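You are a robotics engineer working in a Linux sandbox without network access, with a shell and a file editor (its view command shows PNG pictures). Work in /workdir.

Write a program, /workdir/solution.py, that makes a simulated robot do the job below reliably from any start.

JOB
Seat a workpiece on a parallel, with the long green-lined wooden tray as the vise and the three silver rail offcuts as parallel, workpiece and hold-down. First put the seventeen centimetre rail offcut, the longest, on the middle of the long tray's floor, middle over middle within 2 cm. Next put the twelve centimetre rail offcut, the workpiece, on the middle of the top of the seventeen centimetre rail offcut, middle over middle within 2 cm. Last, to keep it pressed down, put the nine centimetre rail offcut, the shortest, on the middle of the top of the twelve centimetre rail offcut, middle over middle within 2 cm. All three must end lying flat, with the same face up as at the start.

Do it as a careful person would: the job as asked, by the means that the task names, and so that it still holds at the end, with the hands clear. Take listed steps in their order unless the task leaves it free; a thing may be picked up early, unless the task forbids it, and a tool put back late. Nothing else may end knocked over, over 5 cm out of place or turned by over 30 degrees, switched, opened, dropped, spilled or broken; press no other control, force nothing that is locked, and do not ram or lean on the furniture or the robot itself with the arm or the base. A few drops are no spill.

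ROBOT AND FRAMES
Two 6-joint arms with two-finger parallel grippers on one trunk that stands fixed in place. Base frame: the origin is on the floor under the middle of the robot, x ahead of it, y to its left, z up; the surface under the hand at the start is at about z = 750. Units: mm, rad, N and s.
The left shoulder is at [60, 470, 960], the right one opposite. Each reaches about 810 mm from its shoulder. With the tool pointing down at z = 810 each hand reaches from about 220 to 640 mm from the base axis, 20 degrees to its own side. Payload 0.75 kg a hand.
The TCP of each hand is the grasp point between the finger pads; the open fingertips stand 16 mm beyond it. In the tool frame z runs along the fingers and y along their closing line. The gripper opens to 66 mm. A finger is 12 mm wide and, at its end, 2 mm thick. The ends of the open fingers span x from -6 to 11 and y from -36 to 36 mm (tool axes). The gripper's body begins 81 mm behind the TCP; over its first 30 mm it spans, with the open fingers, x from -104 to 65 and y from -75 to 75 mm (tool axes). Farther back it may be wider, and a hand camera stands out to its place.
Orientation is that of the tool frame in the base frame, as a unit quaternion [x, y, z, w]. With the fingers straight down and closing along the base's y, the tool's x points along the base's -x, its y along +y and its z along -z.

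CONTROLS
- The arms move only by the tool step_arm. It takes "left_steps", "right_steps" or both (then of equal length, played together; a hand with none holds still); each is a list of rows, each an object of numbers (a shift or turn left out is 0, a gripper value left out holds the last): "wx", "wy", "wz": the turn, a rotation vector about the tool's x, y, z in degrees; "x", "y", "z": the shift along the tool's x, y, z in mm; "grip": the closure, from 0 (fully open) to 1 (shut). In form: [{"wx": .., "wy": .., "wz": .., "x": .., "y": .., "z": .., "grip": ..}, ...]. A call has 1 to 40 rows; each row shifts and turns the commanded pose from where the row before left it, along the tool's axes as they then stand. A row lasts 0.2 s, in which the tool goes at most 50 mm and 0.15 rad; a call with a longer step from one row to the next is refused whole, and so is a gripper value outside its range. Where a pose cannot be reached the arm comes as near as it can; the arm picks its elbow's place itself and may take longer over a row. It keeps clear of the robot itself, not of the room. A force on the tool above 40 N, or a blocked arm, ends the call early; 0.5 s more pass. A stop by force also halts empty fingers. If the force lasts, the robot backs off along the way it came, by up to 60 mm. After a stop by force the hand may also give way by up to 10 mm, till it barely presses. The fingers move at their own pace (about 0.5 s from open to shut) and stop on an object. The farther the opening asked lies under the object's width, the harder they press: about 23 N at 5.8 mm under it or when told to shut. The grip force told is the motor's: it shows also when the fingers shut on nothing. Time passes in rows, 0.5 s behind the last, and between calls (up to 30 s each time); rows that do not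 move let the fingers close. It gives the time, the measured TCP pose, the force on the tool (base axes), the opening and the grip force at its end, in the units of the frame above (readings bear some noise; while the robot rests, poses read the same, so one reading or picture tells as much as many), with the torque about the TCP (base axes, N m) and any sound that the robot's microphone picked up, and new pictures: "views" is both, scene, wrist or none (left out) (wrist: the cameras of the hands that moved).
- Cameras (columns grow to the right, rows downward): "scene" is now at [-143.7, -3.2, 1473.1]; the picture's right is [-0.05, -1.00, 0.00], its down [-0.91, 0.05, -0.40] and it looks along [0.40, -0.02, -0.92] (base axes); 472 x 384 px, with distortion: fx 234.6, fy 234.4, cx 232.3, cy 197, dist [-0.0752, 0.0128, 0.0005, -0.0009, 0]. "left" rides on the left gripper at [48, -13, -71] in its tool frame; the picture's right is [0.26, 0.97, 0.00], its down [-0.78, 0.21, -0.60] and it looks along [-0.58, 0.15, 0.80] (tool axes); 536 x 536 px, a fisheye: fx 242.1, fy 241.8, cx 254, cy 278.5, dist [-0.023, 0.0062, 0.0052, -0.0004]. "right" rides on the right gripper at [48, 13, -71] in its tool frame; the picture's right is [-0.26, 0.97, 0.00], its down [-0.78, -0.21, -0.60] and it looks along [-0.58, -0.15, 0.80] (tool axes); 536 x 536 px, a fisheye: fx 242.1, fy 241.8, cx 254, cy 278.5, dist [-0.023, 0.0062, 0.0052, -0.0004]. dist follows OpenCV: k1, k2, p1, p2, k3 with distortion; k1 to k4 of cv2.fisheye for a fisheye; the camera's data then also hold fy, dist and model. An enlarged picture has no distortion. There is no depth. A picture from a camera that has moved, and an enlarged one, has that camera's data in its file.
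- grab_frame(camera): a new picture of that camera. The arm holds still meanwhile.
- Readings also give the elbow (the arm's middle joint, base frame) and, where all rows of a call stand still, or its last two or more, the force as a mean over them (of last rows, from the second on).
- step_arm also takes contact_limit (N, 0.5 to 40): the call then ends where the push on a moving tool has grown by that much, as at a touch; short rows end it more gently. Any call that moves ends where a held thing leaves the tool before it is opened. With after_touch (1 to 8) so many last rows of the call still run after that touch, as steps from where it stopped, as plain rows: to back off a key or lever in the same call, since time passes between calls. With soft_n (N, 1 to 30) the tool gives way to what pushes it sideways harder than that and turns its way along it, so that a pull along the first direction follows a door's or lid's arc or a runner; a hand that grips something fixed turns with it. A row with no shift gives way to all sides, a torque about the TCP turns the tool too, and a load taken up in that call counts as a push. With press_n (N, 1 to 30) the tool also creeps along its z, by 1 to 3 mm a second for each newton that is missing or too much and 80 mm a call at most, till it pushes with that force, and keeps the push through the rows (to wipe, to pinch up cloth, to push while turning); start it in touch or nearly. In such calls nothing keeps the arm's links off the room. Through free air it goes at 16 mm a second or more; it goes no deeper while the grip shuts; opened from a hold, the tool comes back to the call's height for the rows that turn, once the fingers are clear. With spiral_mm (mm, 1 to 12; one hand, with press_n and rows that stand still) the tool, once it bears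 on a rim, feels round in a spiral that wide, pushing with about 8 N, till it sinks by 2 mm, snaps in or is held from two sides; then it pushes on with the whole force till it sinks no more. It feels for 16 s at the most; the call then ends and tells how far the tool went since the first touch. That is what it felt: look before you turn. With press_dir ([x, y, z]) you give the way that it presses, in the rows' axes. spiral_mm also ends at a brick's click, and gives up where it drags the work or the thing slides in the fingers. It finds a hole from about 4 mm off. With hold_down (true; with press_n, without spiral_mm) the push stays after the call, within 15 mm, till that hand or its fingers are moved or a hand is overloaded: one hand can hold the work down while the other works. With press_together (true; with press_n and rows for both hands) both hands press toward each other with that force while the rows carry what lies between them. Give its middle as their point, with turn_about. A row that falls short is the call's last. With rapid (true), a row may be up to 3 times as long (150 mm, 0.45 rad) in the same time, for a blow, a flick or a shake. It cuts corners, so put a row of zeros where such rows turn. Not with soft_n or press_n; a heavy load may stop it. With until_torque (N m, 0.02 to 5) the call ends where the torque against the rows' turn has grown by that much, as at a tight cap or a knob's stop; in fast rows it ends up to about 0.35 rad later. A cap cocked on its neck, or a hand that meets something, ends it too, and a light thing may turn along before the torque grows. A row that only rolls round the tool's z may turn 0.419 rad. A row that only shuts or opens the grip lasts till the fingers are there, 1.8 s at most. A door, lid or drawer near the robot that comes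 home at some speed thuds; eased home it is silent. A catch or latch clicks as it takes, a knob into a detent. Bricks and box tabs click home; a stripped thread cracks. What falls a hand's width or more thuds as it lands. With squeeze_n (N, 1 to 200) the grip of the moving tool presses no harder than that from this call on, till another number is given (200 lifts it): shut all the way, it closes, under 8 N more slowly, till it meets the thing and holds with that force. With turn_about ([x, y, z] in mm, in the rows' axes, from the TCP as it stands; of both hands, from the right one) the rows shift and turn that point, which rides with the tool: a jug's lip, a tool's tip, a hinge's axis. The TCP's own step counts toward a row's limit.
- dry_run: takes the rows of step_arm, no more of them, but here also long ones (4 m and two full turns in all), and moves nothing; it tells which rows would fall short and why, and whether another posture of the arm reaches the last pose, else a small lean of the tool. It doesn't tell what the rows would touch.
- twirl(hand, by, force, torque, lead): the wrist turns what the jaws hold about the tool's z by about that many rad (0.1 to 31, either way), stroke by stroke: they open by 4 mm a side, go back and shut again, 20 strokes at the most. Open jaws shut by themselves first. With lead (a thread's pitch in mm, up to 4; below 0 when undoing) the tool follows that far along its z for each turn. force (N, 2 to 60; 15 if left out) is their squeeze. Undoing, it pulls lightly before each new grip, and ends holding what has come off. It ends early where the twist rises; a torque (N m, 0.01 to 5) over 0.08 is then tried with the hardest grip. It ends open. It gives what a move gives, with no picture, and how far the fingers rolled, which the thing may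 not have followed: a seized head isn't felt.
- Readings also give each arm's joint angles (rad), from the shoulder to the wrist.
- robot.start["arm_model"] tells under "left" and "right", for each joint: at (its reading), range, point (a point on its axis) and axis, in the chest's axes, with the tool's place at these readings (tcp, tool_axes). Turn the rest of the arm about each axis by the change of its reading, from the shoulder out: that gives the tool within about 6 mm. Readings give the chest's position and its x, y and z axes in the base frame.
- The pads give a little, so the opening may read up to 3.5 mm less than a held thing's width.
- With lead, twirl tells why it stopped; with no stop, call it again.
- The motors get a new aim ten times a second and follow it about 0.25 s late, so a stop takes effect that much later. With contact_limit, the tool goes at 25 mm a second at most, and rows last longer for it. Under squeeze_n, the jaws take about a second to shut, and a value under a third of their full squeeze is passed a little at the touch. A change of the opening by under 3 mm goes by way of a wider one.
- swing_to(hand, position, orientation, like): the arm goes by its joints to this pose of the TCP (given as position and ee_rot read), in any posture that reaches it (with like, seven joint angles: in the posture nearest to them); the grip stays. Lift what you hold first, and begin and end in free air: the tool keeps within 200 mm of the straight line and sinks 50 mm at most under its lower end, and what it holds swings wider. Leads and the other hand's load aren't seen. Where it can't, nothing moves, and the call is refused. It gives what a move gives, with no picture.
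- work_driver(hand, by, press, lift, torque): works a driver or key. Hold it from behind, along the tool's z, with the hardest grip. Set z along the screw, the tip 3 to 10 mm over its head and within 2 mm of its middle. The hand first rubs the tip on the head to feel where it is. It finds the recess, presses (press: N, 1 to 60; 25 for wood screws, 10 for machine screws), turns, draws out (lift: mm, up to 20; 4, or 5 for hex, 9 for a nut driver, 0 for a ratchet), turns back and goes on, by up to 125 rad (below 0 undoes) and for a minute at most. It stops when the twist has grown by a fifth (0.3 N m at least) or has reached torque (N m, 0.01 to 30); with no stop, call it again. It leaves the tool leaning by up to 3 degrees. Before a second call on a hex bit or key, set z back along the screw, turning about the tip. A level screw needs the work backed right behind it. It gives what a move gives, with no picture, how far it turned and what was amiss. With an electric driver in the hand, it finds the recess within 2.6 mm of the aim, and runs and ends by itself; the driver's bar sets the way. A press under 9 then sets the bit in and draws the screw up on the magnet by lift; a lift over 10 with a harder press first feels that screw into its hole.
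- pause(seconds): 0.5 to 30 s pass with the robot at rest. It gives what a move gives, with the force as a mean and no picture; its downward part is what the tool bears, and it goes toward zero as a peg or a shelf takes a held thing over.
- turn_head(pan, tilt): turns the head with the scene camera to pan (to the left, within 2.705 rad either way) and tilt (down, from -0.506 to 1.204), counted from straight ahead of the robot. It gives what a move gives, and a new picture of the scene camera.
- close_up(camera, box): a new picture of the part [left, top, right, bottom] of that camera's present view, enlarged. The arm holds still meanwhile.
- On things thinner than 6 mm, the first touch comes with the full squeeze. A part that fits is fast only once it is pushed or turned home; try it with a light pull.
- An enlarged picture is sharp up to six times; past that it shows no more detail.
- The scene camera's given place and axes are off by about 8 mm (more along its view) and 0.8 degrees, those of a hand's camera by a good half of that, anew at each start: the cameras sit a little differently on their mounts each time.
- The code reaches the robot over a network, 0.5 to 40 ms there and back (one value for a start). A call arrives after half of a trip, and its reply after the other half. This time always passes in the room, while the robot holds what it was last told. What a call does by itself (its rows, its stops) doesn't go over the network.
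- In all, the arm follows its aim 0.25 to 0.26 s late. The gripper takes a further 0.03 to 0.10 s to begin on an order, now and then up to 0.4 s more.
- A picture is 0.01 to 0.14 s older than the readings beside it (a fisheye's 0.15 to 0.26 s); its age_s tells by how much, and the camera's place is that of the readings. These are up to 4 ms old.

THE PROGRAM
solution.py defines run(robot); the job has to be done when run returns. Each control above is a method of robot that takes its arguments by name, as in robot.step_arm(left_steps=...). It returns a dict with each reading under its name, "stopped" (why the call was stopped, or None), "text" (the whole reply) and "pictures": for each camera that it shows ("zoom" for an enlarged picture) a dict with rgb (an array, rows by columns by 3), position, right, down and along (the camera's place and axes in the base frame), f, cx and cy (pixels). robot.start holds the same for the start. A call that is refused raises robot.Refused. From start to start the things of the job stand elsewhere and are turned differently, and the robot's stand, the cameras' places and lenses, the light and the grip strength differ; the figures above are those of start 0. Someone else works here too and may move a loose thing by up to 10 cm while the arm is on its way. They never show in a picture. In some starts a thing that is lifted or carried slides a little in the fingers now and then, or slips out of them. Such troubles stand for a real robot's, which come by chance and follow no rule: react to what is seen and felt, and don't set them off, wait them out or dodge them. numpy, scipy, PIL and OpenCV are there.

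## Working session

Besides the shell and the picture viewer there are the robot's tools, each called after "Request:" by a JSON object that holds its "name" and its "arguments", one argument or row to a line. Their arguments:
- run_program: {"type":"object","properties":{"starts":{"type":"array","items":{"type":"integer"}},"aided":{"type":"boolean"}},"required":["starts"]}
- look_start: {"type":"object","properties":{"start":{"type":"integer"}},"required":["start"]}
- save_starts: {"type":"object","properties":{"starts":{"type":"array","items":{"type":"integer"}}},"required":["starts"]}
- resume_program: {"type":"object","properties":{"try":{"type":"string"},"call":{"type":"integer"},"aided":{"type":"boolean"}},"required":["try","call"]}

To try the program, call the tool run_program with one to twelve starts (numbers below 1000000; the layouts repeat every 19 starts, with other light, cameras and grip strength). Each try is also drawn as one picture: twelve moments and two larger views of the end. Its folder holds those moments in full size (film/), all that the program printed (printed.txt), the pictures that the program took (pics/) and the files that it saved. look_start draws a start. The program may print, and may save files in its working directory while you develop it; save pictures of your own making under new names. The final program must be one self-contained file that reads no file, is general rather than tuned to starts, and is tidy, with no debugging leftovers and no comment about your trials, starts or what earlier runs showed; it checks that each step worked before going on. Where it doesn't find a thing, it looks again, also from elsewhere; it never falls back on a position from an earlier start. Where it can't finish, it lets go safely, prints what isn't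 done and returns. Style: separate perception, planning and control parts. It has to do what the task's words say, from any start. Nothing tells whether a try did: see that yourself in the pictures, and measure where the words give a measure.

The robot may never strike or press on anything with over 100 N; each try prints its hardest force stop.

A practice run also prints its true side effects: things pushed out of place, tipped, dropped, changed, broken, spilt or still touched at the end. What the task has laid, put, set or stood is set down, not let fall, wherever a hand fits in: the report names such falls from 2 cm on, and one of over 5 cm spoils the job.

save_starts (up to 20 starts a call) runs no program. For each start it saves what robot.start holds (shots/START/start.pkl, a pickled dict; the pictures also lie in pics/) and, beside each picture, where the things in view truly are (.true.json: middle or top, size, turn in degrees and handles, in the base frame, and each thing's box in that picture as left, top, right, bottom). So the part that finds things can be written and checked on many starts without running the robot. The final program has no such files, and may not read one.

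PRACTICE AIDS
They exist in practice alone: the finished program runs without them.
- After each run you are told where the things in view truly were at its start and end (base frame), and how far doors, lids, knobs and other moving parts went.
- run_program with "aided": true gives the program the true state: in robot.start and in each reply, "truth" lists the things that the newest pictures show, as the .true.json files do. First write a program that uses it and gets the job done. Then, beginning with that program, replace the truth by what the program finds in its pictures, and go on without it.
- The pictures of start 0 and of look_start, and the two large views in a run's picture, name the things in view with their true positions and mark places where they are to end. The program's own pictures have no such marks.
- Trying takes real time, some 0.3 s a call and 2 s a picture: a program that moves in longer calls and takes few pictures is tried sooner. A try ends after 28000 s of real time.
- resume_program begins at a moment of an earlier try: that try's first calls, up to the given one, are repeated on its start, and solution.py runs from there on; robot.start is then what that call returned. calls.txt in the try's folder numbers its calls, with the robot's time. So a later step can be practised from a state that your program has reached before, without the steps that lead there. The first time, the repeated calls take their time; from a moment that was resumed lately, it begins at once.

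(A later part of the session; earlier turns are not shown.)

View /workdir/dev/a.png

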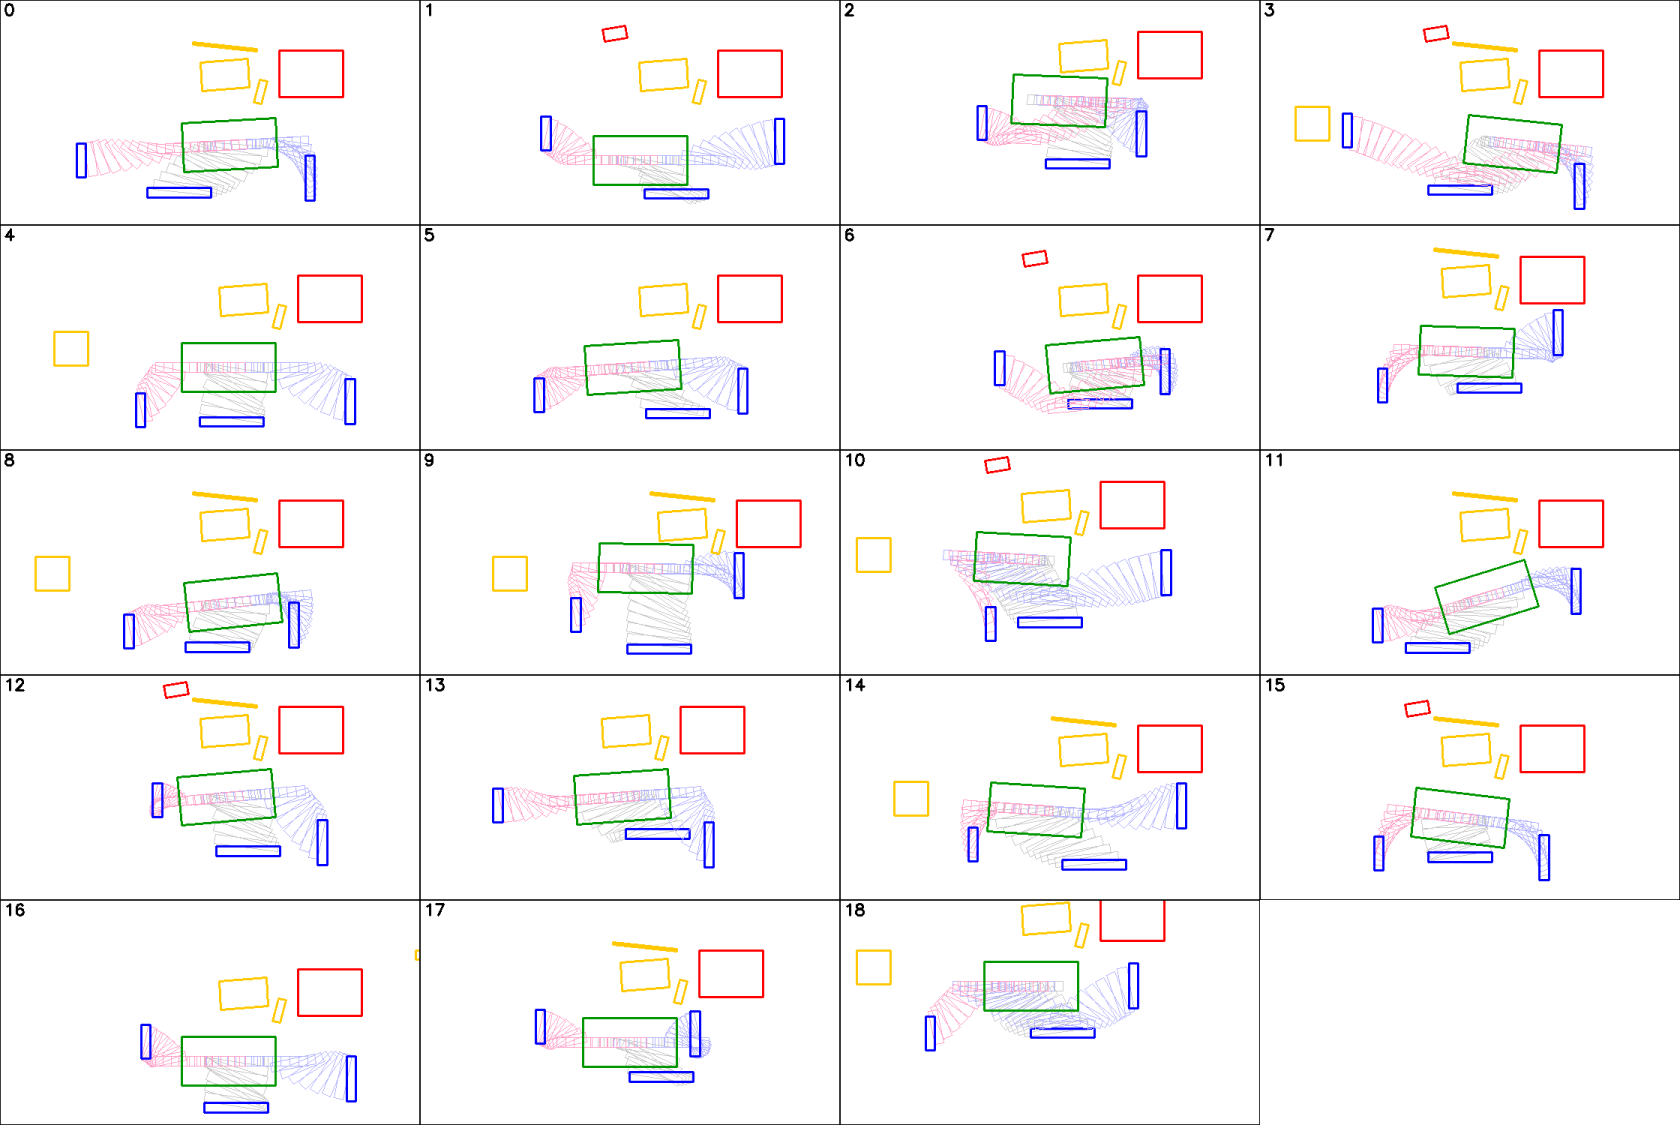

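```bash
cd /workdir && ls dev runs && wc -l dev/p*.py dev/harness.py && cat dev/build.sh && cat dev/p0_head.py dev/p1_perc.py
```

```text
dev:
__pycache__
a.png
b.png
build.sh
cam.py
data.py
harness.py
lay.py
m0.png
m1.png
m2.png
m3.png
mont.py
old
p0_head.py
p1_perc.py
p2_plan.py
p3_ctrl.py
probe1.py
show.py
t1.py
t2.py
t3.py
t4.py
t5.py
t6.py
t7.py
t8.py
t9.py
v1.py
v2.py
v3.py
v4.py

runs:
002_start0
003_start0
004_start0
005_start1
005_start10
005_start2
005_start3
005_start4
005_start5
005_start6
005_start7
005_start8
005_start9
006_start4
007_start0
008_start0
009_start0
009_start4
010_start0
011_start0
011_start16
011_start2
  109 dev/p0_head.py
  409 dev/p1_perc.py
  217 dev/p2_plan.py
  578 dev/p3_ctrl.py
   24 dev/probe1.py
   86 dev/harness.py
 1423 total
#!/bin/bash
cd /workdir
cat dev/p0_head.py dev/p1_perc.py dev/p2_plan.py dev/p3_ctrl.py > solution.py
for extra in "$@"; do cat dev/$extra.py >> solution.py; done
python -m py_compile solution.py && wc -l solution.py
"""Seat a workpiece on a parallel: stack three rail offcuts in the middle of the long tray.

The head camera finds the tray and the rails roughly. The hand cameras then fit models of
them to the edges in their pictures and guide each grasp and each set-down.

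Lengths are mm and angles rad. A pose is a 4x4 matrix. A rail's frame lies in its middle and
the tray's in the middle of its floor, each with x along its length and z up.
"""
from dataclasses import dataclass, replace
from itertools import islice, product

import cv2
import numpy as np
from scipy.ndimage import gaussian_filter1d, maximum_filter1d
from scipy.optimize import least_squares
from scipy.spatial.transform import Rotation

LENGTHS = (170, 120, 90)            # the rails, from the bottom of the stack up
SIDE = 25.0                         # a rail's width and height
HALF = SIDE / 2
SLOT = 3.6                          # half the width of the slot in each face of a rail
TABLE_Z = 750.0
FLOOR_Z = 755.0                     # the tray's floor
FLOOR_HALF = (117.0, 57.0)
TRAY_HALF = (125.0, 65.0)
RIM = 11.0                          # the rim's height over the floor
JAW_MAX = 66.0
DEG = np.pi / 180
FLIP = np.diag([-1.0, -1.0, 1.0, 1.0])   # a rail or the tray, end for end


class Trouble(Exception):
    """A step did not work; the text tells what was seen or felt."""


# ----------------------------------------------------------------------------- geometry

def make_pose(position=(0, 0, 0), turn=(0, 0, 0)):
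    """The pose of a position and a rotation vector."""
    pose = np.eye(4)
    pose[:3, :3] = cv2.Rodrigues(np.array(turn, float))[0]
    pose[:3, 3] = position
    return pose


def level_pose(position, heading):
    return make_pose(position, (0, 0, heading))


def inverse(pose):
    result = np.eye(4)
    result[:3, :3] = pose[:3, :3].T
    result[:3, 3] = -pose[:3, :3].T @ pose[:3, 3]
    return result


def carry(pose, points):
    """Points given in the frame of the pose, in the outer frame."""
    return np.asarray(points, float) @ pose[:3, :3].T + pose[:3, 3]


def raised(pose, height):
    return make_pose((0, 0, height)) @ pose


def heading_of(pose):
    return np.arctan2(pose[1, 0], pose[0, 0])


def tilt_of(pose):
    return np.arccos(np.clip(pose[2, 2], -1, 1))


def levelled(pose):
    return level_pose(pose[:3, 3], heading_of(pose))


def aligned(pose, other):
    """The pose or its end-for-end twin, whichever points more like the other pose."""
    return pose if pose[:3, 0] @ other[:3, 0] >= 0 else pose @ FLIP


def turn_between(start, goal):
    """The rotation vector, in the outer frame, that turns start into goal."""
    return Rotation.from_matrix(goal[:3, :3] @ start[:3, :3].T).as_rotvec()


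def distance(one, other):
    """The horizontal distance of two poses."""
    return float(np.hypot(*(one[:2, 3] - other[:2, 3])))


def straight_path(start, goal, step, turn_step):
    """Evenly spaced poses after start, up to and with goal."""
    shift, turn = goal[:3, 3] - start[:3, 3], turn_between(start, goal)
    count = max(1, int(np.ceil(max(np.linalg.norm(shift) / step,
                                   np.linalg.norm(turn) / turn_step))))
    path = []
    for part in np.arange(1, count + 1) / count:
        pose = make_pose(turn=turn * part) @ start
        pose[:3, 3] = start[:3, 3] + shift * part
        path.append(pose)
    return path


def grid(*axes):
    """All combinations of the values, one in each row."""
    return np.array(list(product(*axes)), float)


# --------------------------------------------------------------------------- perception

# Outline of a fingertip as the hand camera sees it: tool x, distance behind the pad, tool z.
FINGER_OUTLINE = np.array([(-5.6, 0, -8.0), (-1.3, 0, 16.0), (8.0, 0, 16.0),
                           (8.0, 2.8, 16.0), (13.3, 11.8, -8.0)])
FISHEYE_RADIUS = 262                # px; a hand camera's picture is dark beyond
FAINTEST_EDGE = 0.05                # step in log brightness that still counts as an edge
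BARE_SLOPE = 0.025                  # log brightness per mm; grain and gloss stay below it


@dataclass
class Play:
    """How a rail may lie off the pose at which it is expected."""
    offsets: np.ndarray             # the shifts and turns that are tried
    slack: tuple                    # how far its height and its pitch may be off beyond them


LYING = Play(grid(np.linspace(-10, 10, 9), np.linspace(-7, 7, 15), np.linspace(-9, 9, 7),
                  [0], [0], np.linspace(-3, 3, 3) * DEG), (8, 6 * DEG))
HELD = Play(grid(np.linspace(-20, 20, 17), [-1, 0, 1], np.linspace(-10, 10, 7),
                 [0], np.linspace(-15, 15, 11) * DEG, [0]), (8, 6 * DEG))
STACKED = Play(grid(np.linspace(-12, 12, 13), np.linspace(-7, 7, 15), [0],
                    [0], [0], np.linspace(-6, 6, 7) * DEG), (1, 0.3 * DEG))


def sample(image, pixels):
    """The image's values at these pixels, which may come in any shape."""
    flat = pixels.reshape(-1, 2).astype(np.float32)
    padded = np.resize(flat, (-(-len(flat) // 1024), 1024, 2))
    values = cv2.remap(image, padded, None, cv2.INTER_LINEAR, borderMode=cv2.BORDER_REPLICATE)
    return values.ravel()[:len(flat)].reshape(pixels.shape[:-1])


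class View:
    """A picture with its lens and its camera's pose."""

    def __init__(self, picture):
        axes = np.column_stack([picture["right"], picture["down"], picture["along"]])
        self.pose = make_pose(picture["position"], Rotation.from_matrix(axes).as_rotvec())
        self.focal = np.array([picture["f"], picture.get("fy", picture["f"])])
        self.centre = np.array([picture["cx"], picture["cy"]])
        self.fisheye = picture.get("model") == "fisheye"
        self.dist = np.array(picture.get("dist", np.zeros(5)), float)
        colours = cv2.GaussianBlur(np.asarray(picture["rgb"], np.float32), (0, 0), 0.9)
        self.red, self.green, self.blue = cv2.split(np.log(colours + 12))
        self.light = np.log(colours.min(axis=2) + 12)      # silver outshines any colour here
        self.clear = np.zeros_like(self.light)      # 1 where nothing hides the table
        self.clear[2:-2, 2:-2] = 1
        if self.fisheye:
            rows, columns = np.indices(self.light.shape)
            outside = np.hypot(columns - self.centre[0], rows - self.centre[1]) > FISHEYE_RADIUS
            self.clear[outside] = 0

    def project(self, points):
        """The pixels of points in the base frame."""
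        local = (np.asarray(points, float) - self.pose[:3, 3]) @ self.pose[:3, :3]
        if self.fisheye:
            radius = np.hypot(local[..., 0], local[..., 1]) + 1e-9
            angle = np.arctan2(radius, local[..., 2])
            flat = local[..., :2] * (angle * self._stretch(angle) / radius)[..., None]
        else:
            flat = local[..., :2] / np.maximum(local[..., 2:], 1.0)
            square = (flat ** 2).sum(axis=-1, keepdims=True)
            flat = flat * (1 + self.dist[0] * square + self.dist[1] * square ** 2)
        return flat * self.focal + self.centre

    def _stretch(self, angle):
        return np.polyval([*self.dist[3::-1], 1], np.minimum(angle, 1.3) ** 2)

    def sees(self, pixels):
        return sample(self.clear, pixels) > 0.99

    def hide(self, corners):
        """Marks the convex body with these corners as standing in the way of the view."""
        share = np.linspace(0, 1, 8)[:, None, None, None]
        pixels = self.project(share * corners[:, None] + (1 - share) * corners[None])
        hull = cv2.convexHull(pixels.reshape(-1, 2).astype(np.int32))
        cv2.fillConvexPoly(self.clear, hull, 0)
        cv2.polylines(self.clear, [hull], True, 0, 5)

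    def plan_pixels(self, frame, xs, ys):
        """The pixels of a grid in the frame's xy plane, with x down the rows."""
        x, y = np.meshgrid(xs, ys, indexing="ij")
        return self.project(carry(frame, np.stack([x, y, np.zeros_like(x)], axis=-1)))


@dataclass
class Edges:
    """Points on a thing's straight edges, in its own frame."""
    points: np.ndarray
    along: np.ndarray
    rising: np.ndarray              # across the edge, toward its side of higher values
    group: np.ndarray

    @staticmethod
    def of(lines, spacing):
        """Samples lines given as (start, end, rising, group)."""
        rows = []
        for start, end, rising, group in lines:
            start, end = np.array(start, float), np.array(end, float)
            length = np.linalg.norm(end - start)
            count = max(4, int(length / spacing))
            rows += [(start + (end - start) * (i + 0.5) / count, (end - start) / length,
                      rising, group) for i in range(count)]
        return Edges(*map(np.array, zip(*rows)))

    def in_view(self, view, pose):
        """Each point's pixel, its edge's normal in the picture, and pixels per mm across it."""
        pixels = view.project(carry(pose, self.points))
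        tangent = view.project(carry(pose, self.points + self.along)) - pixels
        normal = tangent[:, ::-1] * (1, -1) / np.linalg.norm(tangent, axis=1, keepdims=True)
        scale = ((view.project(carry(pose, self.points + self.rising)) - pixels) * normal).sum(1)
        return pixels, normal * np.sign(scale)[:, None], np.abs(scale)


@dataclass
class Fit:
    pose: np.ndarray
    support: dict                   # per group of edges, the share of points borne out
    shown: dict                     # per group of edges, the share of points in view


def rail_edges(length, spacing=4.0):
    """The borders of the two bright bands on top of a rail."""
    end = length / 2
    lines = []
    for side in (-1, 1):
        for y, rising, group in ((HALF, -1, "side"), (SLOT, 1, "slot")):
            lines.append(((2 - end, side * y, HALF), (end - 2, side * y, HALF),
                          (0, side * rising, 0), group))
        for x, group in ((-end, "back"), (end, "front")):
            lines.append(((x, side * (SLOT + 1), HALF), (x, side * (HALF - 1), HALF),
                          (-np.sign(x), 0, 0), group))
    return Edges.of(lines, spacing)


def tray_edges(eye):
    """The border of the green as seen from eye (tray frame): a wall's foot, or the rim's top."""
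    lines = []
    for axis, side in product((0, 1), (-1, 1)):
        outward, along = np.eye(3)[axis] * side, np.eye(3)[1 - axis]
        middle = outward * FLOOR_HALF[axis]
        if eye @ outward > FLOOR_HALF[axis]:
            middle[2] = RIM - 1
        reach = along * (FLOOR_HALF[1 - axis] - 8)
        lines.append((middle - reach, middle + reach, -outward, ("end", "side")[axis]))
    return Edges.of(lines, 3.0)


def finger_outline(width, side):
    x, behind, z = FINGER_OUTLINE.T
    return np.column_stack([x, side * (width / 2 + behind), z])


def finger_edges(width):
    lines = []
    for side in (-1, 1):
        heel, far, near, outer, back = finger_outline(width, side)
        lines += [(heel, far, (-1, 0, 0), side), (far, near, (0, -side, 0), side),
                  (outer, back, (1, 0, 0), side)]
    return Edges.of(lines, 1.2)


def hide_fingers(view, tool, width):
    for side in (-1, 1):
        heel, far, near, outer, back = finger_outline(width, side)
        roots = [far + 3 * (heel - far), outer + 3 * (back - outer) + (8, 0, 0)]
        view.hide(carry(tool, [far, near, outer, *roots]))


def hide_rail(view, rail, length):
    view.hide(carry(rail, grid((-length / 2, length / 2), (-HALF, HALF), (-HALF, HALF))))


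def nearest_edges(image, pixels, normal, reach):
    """How far along its normal (px) each pixel's edge lies, and how strong it is there."""
    steps = np.arange(-reach.max() - 1.5, reach.max() + 1.6, 0.5)
    line = pixels[:, None] + normal[:, None] * steps[:, None]
    beside = (normal[:, ::-1] * (1.2, -1.2))[:, None]
    profile = sum(sample(image, line + k * beside) for k in (-1, 0, 1)) / 3
    rise, steps = profile[:, 4:] - profile[:, :-4], steps[2:-2]
    weight = np.clip(1 - 0.5 * (steps / reach[:, None]) ** 2, 0, 1)
    weight[np.abs(steps) > reach[:, None]] = 0
    peak = (rise[:, 1:-1] >= rise[:, :-2]) & (rise[:, 1:-1] > rise[:, 2:])
    merit = (np.sqrt(np.maximum(rise, 0)) * weight)[:, 1:-1] * peak
    rows, best = np.arange(len(pixels)), merit.argmax(axis=1)
    before, at, after = (rise[rows, best + k] for k in range(3))
    fraction = np.clip(0.5 * (after - before) / np.maximum(2 * at - before - after, 1e-6), -1, 1)
    return steps[best + 1] + 0.5 * fraction, np.where(merit[rows, best] > 0, at, 0)


def fit_edges(view, image, edges, guess, spread, reaches):
    """Moves a model from its guessed pose onto the edges of the image.

    spread tells how far the guess may be off along and about the model's own axes, reaches
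    how far (mm) from the model edges are sought in each round.
    """
    spread, state, pose = np.array(spread, float), np.zeros(6), guess

    def pose_at(values):
        return guess @ make_pose(*np.split(values * spread, 2))

    def misfit(values):
        off = ((view.project(carry(pose_at(values), edges.points[used])) - aim) * across).sum(1)
        return np.concatenate([off * np.sqrt(weight), values * 1.5])

    for reach in reaches:
        pixels, normal, scale = edges.in_view(view, pose)
        span = np.clip(reach * scale, 2.0, 30.0)
        offset, strength = nearest_edges(image, pixels, normal, span)
        used = view.sees(pixels) & (strength > FAINTEST_EDGE)
        if used.sum() < 12:
            break
        aim, across = (pixels + normal * offset[:, None])[used], normal[used]
        weight = np.ones(used.sum())
        for _ in range(3):
            state = least_squares(misfit, state, method="lm", max_nfev=30).x
            off = misfit(state)[:-6] / np.sqrt(weight)
            weight = 1 / (1 + (off / (0.3 * span[used])) ** 2) ** 2
        pose = pose_at(state)
    pixels, normal, scale = edges.in_view(view, pose)
    offset, strength = nearest_edges(image, pixels, normal, np.clip(1.5 * scale, 2.5, 30.0))
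    shown = view.sees(pixels)
    good = shown & (strength > FAINTEST_EDGE) & (np.abs(offset) < np.maximum(1.2, 0.8 * scale))
    groups = {name: edges.group == name for name in set(edges.group.tolist())}
    support = {name: good[of].sum() / max(shown[of].sum(), 1) for name, of in groups.items()}
    return Fit(pose, support, {name: shown[of].mean() for name, of in groups.items()})


def best_match(view, image, edges, guess, offsets):
    """The guess, shifted and turned by that offset which best puts the model on edges."""
    poses = np.array([guess @ make_pose(offset[:3], offset[3:]) for offset in offsets])
    smooth = cv2.GaussianBlur(image, (0, 0), 1.5)
    sizes = {name: (edges.group == name).sum() for name in set(edges.group.tolist())}
    weight = np.array([sizes[name] ** -0.5 for name in edges.group.tolist()])
    normal = edges.in_view(view, guess)[1]
    pixels = view.project(np.einsum("kij,nj->kni", poses[:, :3, :3], edges.points)
                          + poses[:, None, :3, 3])
    rise = sample(smooth, pixels + 2 * normal) - sample(smooth, pixels - 2 * normal)
    return poses[((np.tanh(rise / 0.2) * view.sees(pixels)) @ weight).argmax()]


def see_fingers(view, tool, width):
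    """The tool's pose that puts the fingertips where the picture shows them, or None."""
    edges = finger_edges(width)
    offsets = grid(range(-12, 13), range(-10, 11), range(-10, 13, 2), [0], [0], [0])
    guess = best_match(view, view.green, edges, tool, offsets)
    fit = fit_edges(view, view.green, edges, guess, (4, 4, 4, *[0.3 * DEG] * 3), (2, 1.5, 1))
    return fit.pose if min(fit.support.values()) > 0.6 else None


def guess_tray(view, middle, reach):
    """The level pose for which most green-to-wood borders around middle vote."""
    step = 2.0
    ticks = np.arange(-reach, reach + step, step)
    pixels = view.plan_pixels(make_pose((*middle, FLOOR_Z)), ticks, ticks)
    greenness = np.minimum(view.green - view.red, view.green - view.blue)
    green = cv2.GaussianBlur((sample(greenness, pixels) > 0.17).astype(np.float32), (0, 0), 1.5)
    wood = (sample(view.red - view.blue, pixels) > 0.2) & view.sees(pixels)
    slope = np.stack(np.gradient(green), axis=-1)
    border = (np.abs(green - 0.5) < 0.2) & (cv2.dilate(wood.astype(np.uint8), np.ones((5, 5))) > 0)
    points = ticks[np.argwhere(border)]
    inward = slope[border] / (np.linalg.norm(slope[border], axis=1, keepdims=True) + 1e-9)
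    best, best_votes = None, 60
    for heading in np.arange(0, np.pi, 1.5 * DEG):
        axes = level_pose((0, 0, 0), heading)[:2, :2]
        local, facing = points @ axes, inward @ axes
        place, votes, among = np.zeros(2), 0, np.ones(len(points), bool)
        for axis in (1, 0):
            voters = among & (np.abs(facing[:, axis]) > 0.96)
            asked = local[voters, axis] + np.sign(facing[voters, axis]) * FLOOR_HALF[axis]
            tally = np.histogram(asked, np.append(ticks, ticks[-1] + step) - step / 2)[0]
            tally = gaussian_filter1d(tally.astype(float), 2.5) * 2.5 * np.sqrt(2 * np.pi)
            place[axis], votes = ticks[tally.argmax()], votes + tally.max()
            among = np.abs(local[:, axis] - place[axis]) < FLOOR_HALF[axis]
        if votes > best_votes:
            best, best_votes = level_pose((*(middle + axes @ place), FLOOR_Z), heading), votes
    return best


def fit_tray(view, guess, slack, reaches, needs_end=True):
    """The tray's pose near the guess, or None. slack: how far height and tilt may be off."""
    edges = tray_edges(carry(inverse(guess), view.pose[:3, 3]))
    fit = fit_edges(view, view.green - view.red, edges, guess,
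                    (30, 30, slack[0], slack[1], slack[1], 10 * DEG), reaches)
    sides = fit.support["side"] > 0.6 and fit.shown["side"] > 0.15
    end = fit.support["end"] * fit.shown["end"] > 0.06
    return fit.pose if sides and (end or not needs_end and fit.shown["end"] < 0.15) else None


def find_tray(view, middle, reach, slack):
    guess = guess_tray(view, np.array(middle, float), reach)
    return None if guess is None else fit_tray(view, guess, slack, (15, 10, 6, 3, 2))


def stripe_evidence(plan):
    """Per cell of a plan (1 mm cells), how much the row around it looks like a rail's top."""
    rise = np.tanh(gaussian_filter1d(plan, 1.0, axis=1, order=1) / 0.05)
    up, down = maximum_filter1d(rise, 3, axis=1), maximum_filter1d(-rise, 3, axis=1)
    outer = np.minimum(np.roll(up, 12, axis=1), np.roll(down, -12, axis=1))
    slot = np.minimum(np.roll(down, 3, axis=1), np.roll(up, -3, axis=1))
    return 0.55 * outer + 0.45 * slot


def stripe_candidates(view, middle, z, reach, most=8):
    """Level poses, in the plane at height z, of places that look like part of a rail's top."""
    ticks = np.arange(-reach, reach + 1.0)
    pixels = view.plan_pixels(make_pose((*middle, z)), ticks, ticks)
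    colour = np.ptp([view.red, view.green, view.blue], axis=0)
    grey = (view.sees(pixels) & (sample(colour, pixels) < 0.4)).astype(np.float32)
    plan = np.dstack([sample(view.light, pixels), cv2.blur(grey, (15, 15))])
    size, found = int(2.83 * reach) | 1, []
    for heading in np.arange(0, np.pi, 4 * DEG):
        axes = level_pose((0, 0, 0), heading)[:2, :2]
        back = np.column_stack([axes[::-1, ::-1], reach - axes[::-1].sum(axis=1) * (size // 2)])
        turned = cv2.warpAffine(plan, back, (size, size),
                                flags=cv2.INTER_LINEAR | cv2.WARP_INVERSE_MAP)
        merit = stripe_evidence(cv2.blur(turned[..., 0], (1, 9))) * (turned[..., 1] > 0.8)
        merit = cv2.blur(merit, (1, 70))
        for cell in np.argwhere((merit > 0.5) & (merit == cv2.dilate(merit, np.ones((41, 9))))):
            place = middle + axes @ (cell - size // 2)
            found.append((merit[tuple(cell)], level_pose((*place, z), heading)))
    kept = []
    for _, pose in sorted(found, key=lambda entry: -entry[0]):
        offsets = (np.abs(carry(inverse(other), pose[:3, 3])) for other in kept)
        if len(kept) < most and not any(x < 45 and y < 6 for x, y, _ in offsets):
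            kept.append(pose)
    return kept


def slide_to_ends(view, stripe, length, scales):
    """The pose of a rail of this length on a stripe; it may look smaller or larger by scales."""
    best, best_merit = None, -np.inf
    xs, ys = np.arange(-220, 221.0), np.arange(-18, 19.0)
    bands = (np.abs(ys) > SLOT + 1) & (np.abs(ys) < HALF - 1)
    for turn in np.arange(-4, 4.1, 1.0) * DEG:
        frame = stripe @ level_pose((0, 0, 0), turn)
        plan = sample(view.light, view.plan_pixels(frame, xs, ys))
        total = np.cumsum(stripe_evidence(cv2.blur(plan, (1, 3)))[:, len(ys) // 2])
        rise = np.tanh(gaussian_filter1d(plan[:, bands].mean(axis=1), 1.2, order=1) / 0.08)
        for span in sorted({round(length * scale) for scale in scales}):
            first = np.arange(len(xs) // 2 - span, len(xs) // 2)
            last = first + span
            beyond = total[first - 3] - total[first - 18] + total[last + 18] - total[last + 3]
            merit = (2 * (total[last] - total[first]) / span - beyond / 30
                     + 0.5 * (rise[first] - rise[last]))
            if merit.max() > best_merit:
                best_merit, best = merit.max(), frame.copy()
                top = carry(frame, (xs[first[merit.argmax()]] + span / 2, 0, 0))
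                eye = view.pose[:3, 3]
                best[:3, 3] = eye + (top - eye) * length / span - (0, 0, HALF)
    return best


def fit_rail(view, guess, length, slack, reaches=(4, 3, 2, 1.5)):
    """Fits a rail near the guess. slack: how far its height and its pitch may be off."""
    return fit_edges(view, view.light, rail_edges(length), guess,
                     (20, 20, slack[0], 0.1 * DEG, slack[1], 10 * DEG), reaches)


def rail_merit(fit, ends):
    """From 0 to 1, how well the picture bears out a rail and so many of its ends."""
    tips = sorted((fit.support[end] * (fit.shown[end] > 0.4) for end in ("back", "front")),
                  reverse=True)[:ends]
    if fit.shown["side"] < 0.2 or fit.support["side"] < 0.5 or min(tips) < 0.5:
        return 0.0
    return 0.45 * fit.support["side"] + 0.3 * fit.support["slot"] + 0.25 * np.mean(tips)


def find_rails(view, middle, reach, tops, lengths):
    """The poses, by length, of the rails around middle whose top lies near one of tops."""
    scales = np.arange(0.88, 1.13, 0.04) if view.fisheye else np.arange(0.96, 1.09, 0.03)
    slack = (8, 6 * DEG) if view.fisheye else (8, 0.5 * DEG)
    candidates = []
    for top in tops:
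        stripes = stripe_candidates(view, np.array(middle), top, reach)
        for stripe, length in product(stripes, lengths):
            fit = fit_rail(view, slide_to_ends(view, stripe, length, scales), length, slack)
            candidates.append((rail_merit(fit, ends=2), length, fit.pose))
    found = {}
    for merit, length, pose in sorted(candidates, key=lambda entry: -entry[0]):
        if merit > 0.88 and pose[2, 3] > TABLE_Z - 25:
            found.setdefault(length, pose)
    return found


def track_rail(view, guess, length, play):
    """The pose of a rail that is within this play of the guess, or None."""
    guess = best_match(view, view.light, rail_edges(length), guess, play.offsets)
    fit = fit_rail(view, guess, length, play.slack, (3, 2, 1.5))
    return fit.pose if rail_merit(fit, ends=1) > 0.7 else None


def is_missing(view, rail, length):
    """Whether the view shows that a rail, of which little may be in sight, is not there."""
    fit = fit_edges(view, view.light, rail_edges(length, 1.0), rail,
                    (3, 3, 0.3, 0.1 * DEG, 0.1 * DEG, 0.1 * DEG), (4, 3, 2))
    return fit.shown["side"] * length > 4 and fit.support["side"] + fit.support["slot"] < 1


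def is_bare(view, frame, half_length, half_width):
    """Whether no edge of anything crosses this rectangle of the frame's xy plane."""
    pixels = view.plan_pixels(frame, np.arange(-half_length, half_length + 1.0),
                              np.arange(-half_width, half_width + 1.0))
    plans = (cv2.GaussianBlur(sample(channel, pixels), (0, 0), 2)
             for channel in (view.red, view.green, view.blue))
    steepest = max(np.hypot(*np.gradient(plan)).max() for plan in plans)
    return view.sees(pixels).all() and steepest < BARE_SLOPE
```

```bash
cd /workdir && cat dev/p2_plan.py
```

```text
# ----------------------------------------------------------------------------- planning

PAD = np.array([3.0, 0.0, 6.0])     # the middle of the pads' contact, in the tool frame
DOWN = np.diag([-1.0, 1.0, -1.0, 1.0])   # fingers down, camera looking ahead along x
SHOULDER, ELBOW, WRIST = 1, 2, 4    # places in the list of an arm's six joints
ROOM = 0.095                        # that a plan leaves to the joints' stops
PITCHES = np.arange(0, 31, 5) * DEG
LEANS = np.arange(10, 31, 5) * DEG
APPROACH = 110.0                    # the hand comes and goes along its fingers for so long
CARRY_GAP = 22.0                    # between a carried rail and the top of the stack
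HOVER_GAP = 11.0                    # under a rail that is being lined up with its seat
LOWEST_CARRY = TABLE_Z + 42 + HALF  # clears the small things on the table
SPOT_GAP = 40.0                     # from the tray's wall to a rail that is laid aside


class Chain:
    """An arm's kinematics, from the model that the robot gives."""

    def __init__(self, model, chest):
        self.live = [i for i, axis in enumerate(model["axis"]) if any(axis)]
        axes = np.array(model["axis"])[self.live] @ chest[:3, :3].T
        self.axes = axes / np.linalg.norm(axes, axis=1, keepdims=True)
        self.points = carry(chest, np.array(model["point"])[self.live])
        self.rest = np.array(model["at"])[self.live]
        self.low, self.high = np.array(model["range"])[self.live].T
        turn = Rotation.from_matrix(np.array(model["tool_axes"]).T).as_rotvec()
        self.tool = chest @ make_pose(model["tcp"], turn)
        self.shoulder = self.points[SHOULDER]
        self.wrist = carry(inverse(self.tool), self.points[WRIST])
        links = np.diff(self.points[[SHOULDER, ELBOW, WRIST]], axis=0)
        self.span = np.linalg.norm(links, axis=1).sum()

    def _links(self, joints):
        links = [np.eye(4)]
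        for axis, point, angle in zip(self.axes, self.points, joints - self.rest):
            step = make_pose(turn=axis * angle)
            step[:3, 3] = point - step[:3, :3] @ point
            links.append(links[-1] @ step)
        return np.array(links[1:])

    def pose(self, joints):
        return self._links(joints)[-1] @ self.tool

    def solve(self, pose, seed):
        """The joint angles near seed that give this pose, or None."""
        if np.linalg.norm(carry(pose, self.wrist) - self.shoulder) > self.span:
            return None
        joints = np.array(seed, float)
        for _ in range(30):
            links = self._links(joints)
            now = links[-1] @ self.tool
            error = np.concatenate([pose[:3, 3] - now[:3, 3], 200 * turn_between(now, pose)])
            if np.abs(error).max() < 0.02:
                return (joints + np.pi) % (2 * np.pi) - np.pi
            axes = np.einsum("kij,kj->ki", links[:, :3, :3], self.axes)
            points = np.einsum("kij,kj->ki", links[:, :3, :3], self.points) + links[:, :3, 3]
            jacobian = np.hstack([np.cross(axes, now[:3, 3] - points), 200 * axes]).T
            step = np.linalg.lstsq(jacobian, error, rcond=1e-4)[0]
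            joints += step * min(1, 0.4 / np.abs(step[:-1]).max(initial=1e-9))
        return None

    def allows(self, joints, room):
        """Whether the joints keep this room to their stops and from being stretched out."""
        return (joints is not None and min(joints[ELBOW] - 0.3, joints[WRIST]) > 5 * room
                and (joints > self.low + room).all() and (joints < self.high - room).all())


@dataclass
class Plan:
    """How one arm moves a rail from start to goal. The hand faces along the rail's x."""
    arm: "Arm"
    start: np.ndarray
    goal: np.ndarray
    seat: np.ndarray                # where the rail belongs in the end; the goal may be a stop
    pitch: float                    # the fingers point ahead by this much, to reach farther
    lean: float = 0.0               # and aside, to pull a rail out from under the robot's deck

    @property
    def to_seat(self):
        return distance(self.goal, self.seat) < 1

    def hand(self, rail, back=0.0):
        """The hand's pose that grips this rail's middle, or one so far back from it."""
        grip = make_pose((0, 0, 2.5 + 14 * np.tan(abs(self.lean))), (0, -self.pitch, 0))
        return rail @ make_pose(turn=(self.lean, 0, 0)) @ grip @ DOWN @ make_pose(-PAD - (0, 0, back))

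    def aloft(self, rail):
        """The pose at carrying height over this one."""
        highest = max(self.start[2, 3], self.seat[2, 3])
        return at_height(rail, max(LOWEST_CARRY, highest + CARRY_GAP))

    def way(self):
        """The carried rail's poses, up to one from which the camera sees the tray's near end.

        A rail that slips and lands along an edge rolls onto another face. So it crosses the
        rim at an angle, and it comes over the stack lengthwise.
        """
        stops = [self.goal @ make_pose((-20 - 150 * self.pitch, 0, 0))] if self.to_seat else []
        if stops and self.seat[2, 3] > FLOOR_Z + SIDE and distance(self.start, self.seat) > 40:
            stops.insert(0, self.goal @ make_pose((-TRAY_HALF[0] - 25, 0, 0)))
        stops = stops or [self.goal]
        stops = [self.start, *across_rim(self.start, stops[0], self.seat), *stops]
        return [self.aloft(rail) for rail in stops]

    def route(self):
        """The hand's poses, from the approach to the retreat."""
        rails = [] if self.lean else [*self.way(), self.aloft(self.goal)]
        return [self.hand(self.start, APPROACH), *map(self.hand, [self.start, *rails, self.goal]),
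                self.hand(self.goal, APPROACH)]

    def strain(self):
        """How awkward the arm's postures are on the route; inf if it cannot take them."""
        postures = []
        for hand in self.route():
            postures.append(self.arm.posture(hand, postures[-1] if postures else None, ROOM))
            if postures[-1] is None:
                return np.inf
        postures = np.array(postures)
        if np.abs(np.diff(postures, axis=0)).max() > 0.9 * np.pi:
            return np.inf
        roll = postures[:, -1]
        return (6 * self.pitch + 1 / postures[:, ELBOW].min()
                + 0.15 * np.abs(roll).max() + 0.2 * np.abs(np.diff(roll)).sum())


def at_height(pose, z):
    return level_pose((*pose[:2, 3], z), heading_of(pose))


def across_rim(start, goal, tray):
    """The pose, if one is needed, that turns a rail across the rim where its way leads in."""
    for pose in straight_path(levelled(start), goal, 4, 1):
        local = inverse(tray) @ pose
        inside = TRAY_HALF - np.abs(local[:2, 3])
        if inside.min() > 12:
            break
        if inside.min() > 4:
            wall = inside.argmin()
            nose_in = -np.sign(local[wall, 3] * local[wall, 1])
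            lacking = 35 * DEG - np.arcsin(-np.sign(local[wall, 3]) * local[wall, 0])
            return [pose @ level_pose((0, 0, 0), nose_in * lacking)] if 0 < lacking < 1.1 else []
    return []


def vantage(arm, point, height):
    """A hand pose from which the camera sees this point of the table, clear of the fingers."""
    way = np.asarray(point) - arm.chain.shoulder[:2]
    facing = level_pose((*point, TABLE_Z), np.arctan2(way[1], way[0]))
    for pitch in np.arange(0, 51, 5) * DEG:
        hand = facing @ make_pose(turn=(0, -pitch, 0)) @ make_pose((38, 0, height)) @ DOWN
        if arm.posture(hand, room=ROOM) is not None:
            return hand
    raise Trouble(f"the {arm.side} hand cannot look at {np.round(point)}")


def transfers(arms, start, goal, seat):
    """The ways, easiest first, in which these arms can carry a rail from start to goal."""
    plans = []
    for arm, first, last in product(arms, (start, start @ FLIP), (goal, goal @ FLIP)):
        pitched = (Plan(arm, first, last, seat, pitch) for pitch in PITCHES)
        plans += islice((plan for plan in pitched if plan.strain() < np.inf), 1)
    return sorted(plans, key=Plan.strain)


def relays(arm, arms, start, spots, seat):
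    """The ways, easiest first, to those spots from which one of the arms can reach the seat."""
    pairs = []
    for spot in spots:
        there = transfers([arm], start, spot, seat)[:1]
        pairs += product(there, transfers(arms, spot, seat, seat)[:1] if there else [])
    return [there for there, onward in sorted(pairs, key=lambda pair: sum(map(Plan.strain, pair)))]


def pull_out(plan, is_clear):
    """A leaning grip that draws the rail sideways till the plan can work, or None."""
    away = np.sign(plan.start[0, 1])
    for shift in range(6, 40, 4):
        if is_clear(replace(plan, start=plan.start @ make_pose((0, away * shift, 0)))):
            goal = plan.start @ make_pose((0, away * (shift + 3), 0))
            pulls = (replace(plan, goal=goal, lean=-away * lean) for lean in LEANS)
            return next(filter(is_clear, pulls), None)
    return None


def first_workable(plans, is_clear):
    """The first plan that keeps clear of the robot, else a pull that prepares one, else None."""
    pulls = (pull_out(plan, is_clear) for plan in plans[:2])
    return next(filter(is_clear, plans[:4]), None) or next(filter(None, pulls), None)


def spots_around_tray():
    """Poses in the tray's frame where a rail might be laid on the table, next to a wall."""
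    spots = []
    for quarter, side in product((0, 1), (0, 2)):
        wall = level_pose((0, 0, TABLE_Z + HALF - FLOOR_Z), (quarter + side) * np.pi / 2)
        slides = np.arange(-90, 91, 30) if quarter == 0 else (-30, 0, 30)
        spots += [wall @ make_pose((x, TRAY_HALF[1 - quarter] + SPOT_GAP, 0)) for x in slides]
    return spots


def is_seated(rail, seat):
    """Whether a rail lies flat on its seat, well within the job's 2 cm and safe from tipping."""
    along, across, up = np.abs(carry(inverse(seat), rail[:3, 3]))
    return along < 10 and across < 5 and up < 7 and tilt_of(rail) < 6 * DEG


def resting(rail):
    """A measured rail, taken as level unless it clearly lies aslant."""
    return levelled(rail) if tilt_of(rail) < 6 * DEG else rail


def misalignment(rail, seat):
    """How far (mm) a rail over its seat is off across it, or in the lie of its ends."""
    local = np.abs(inverse(seat) @ rail)
    return max(local[0, 3] / 2, local[1, 3], 40 * local[1, 0], 30 * local[2, 0])
```

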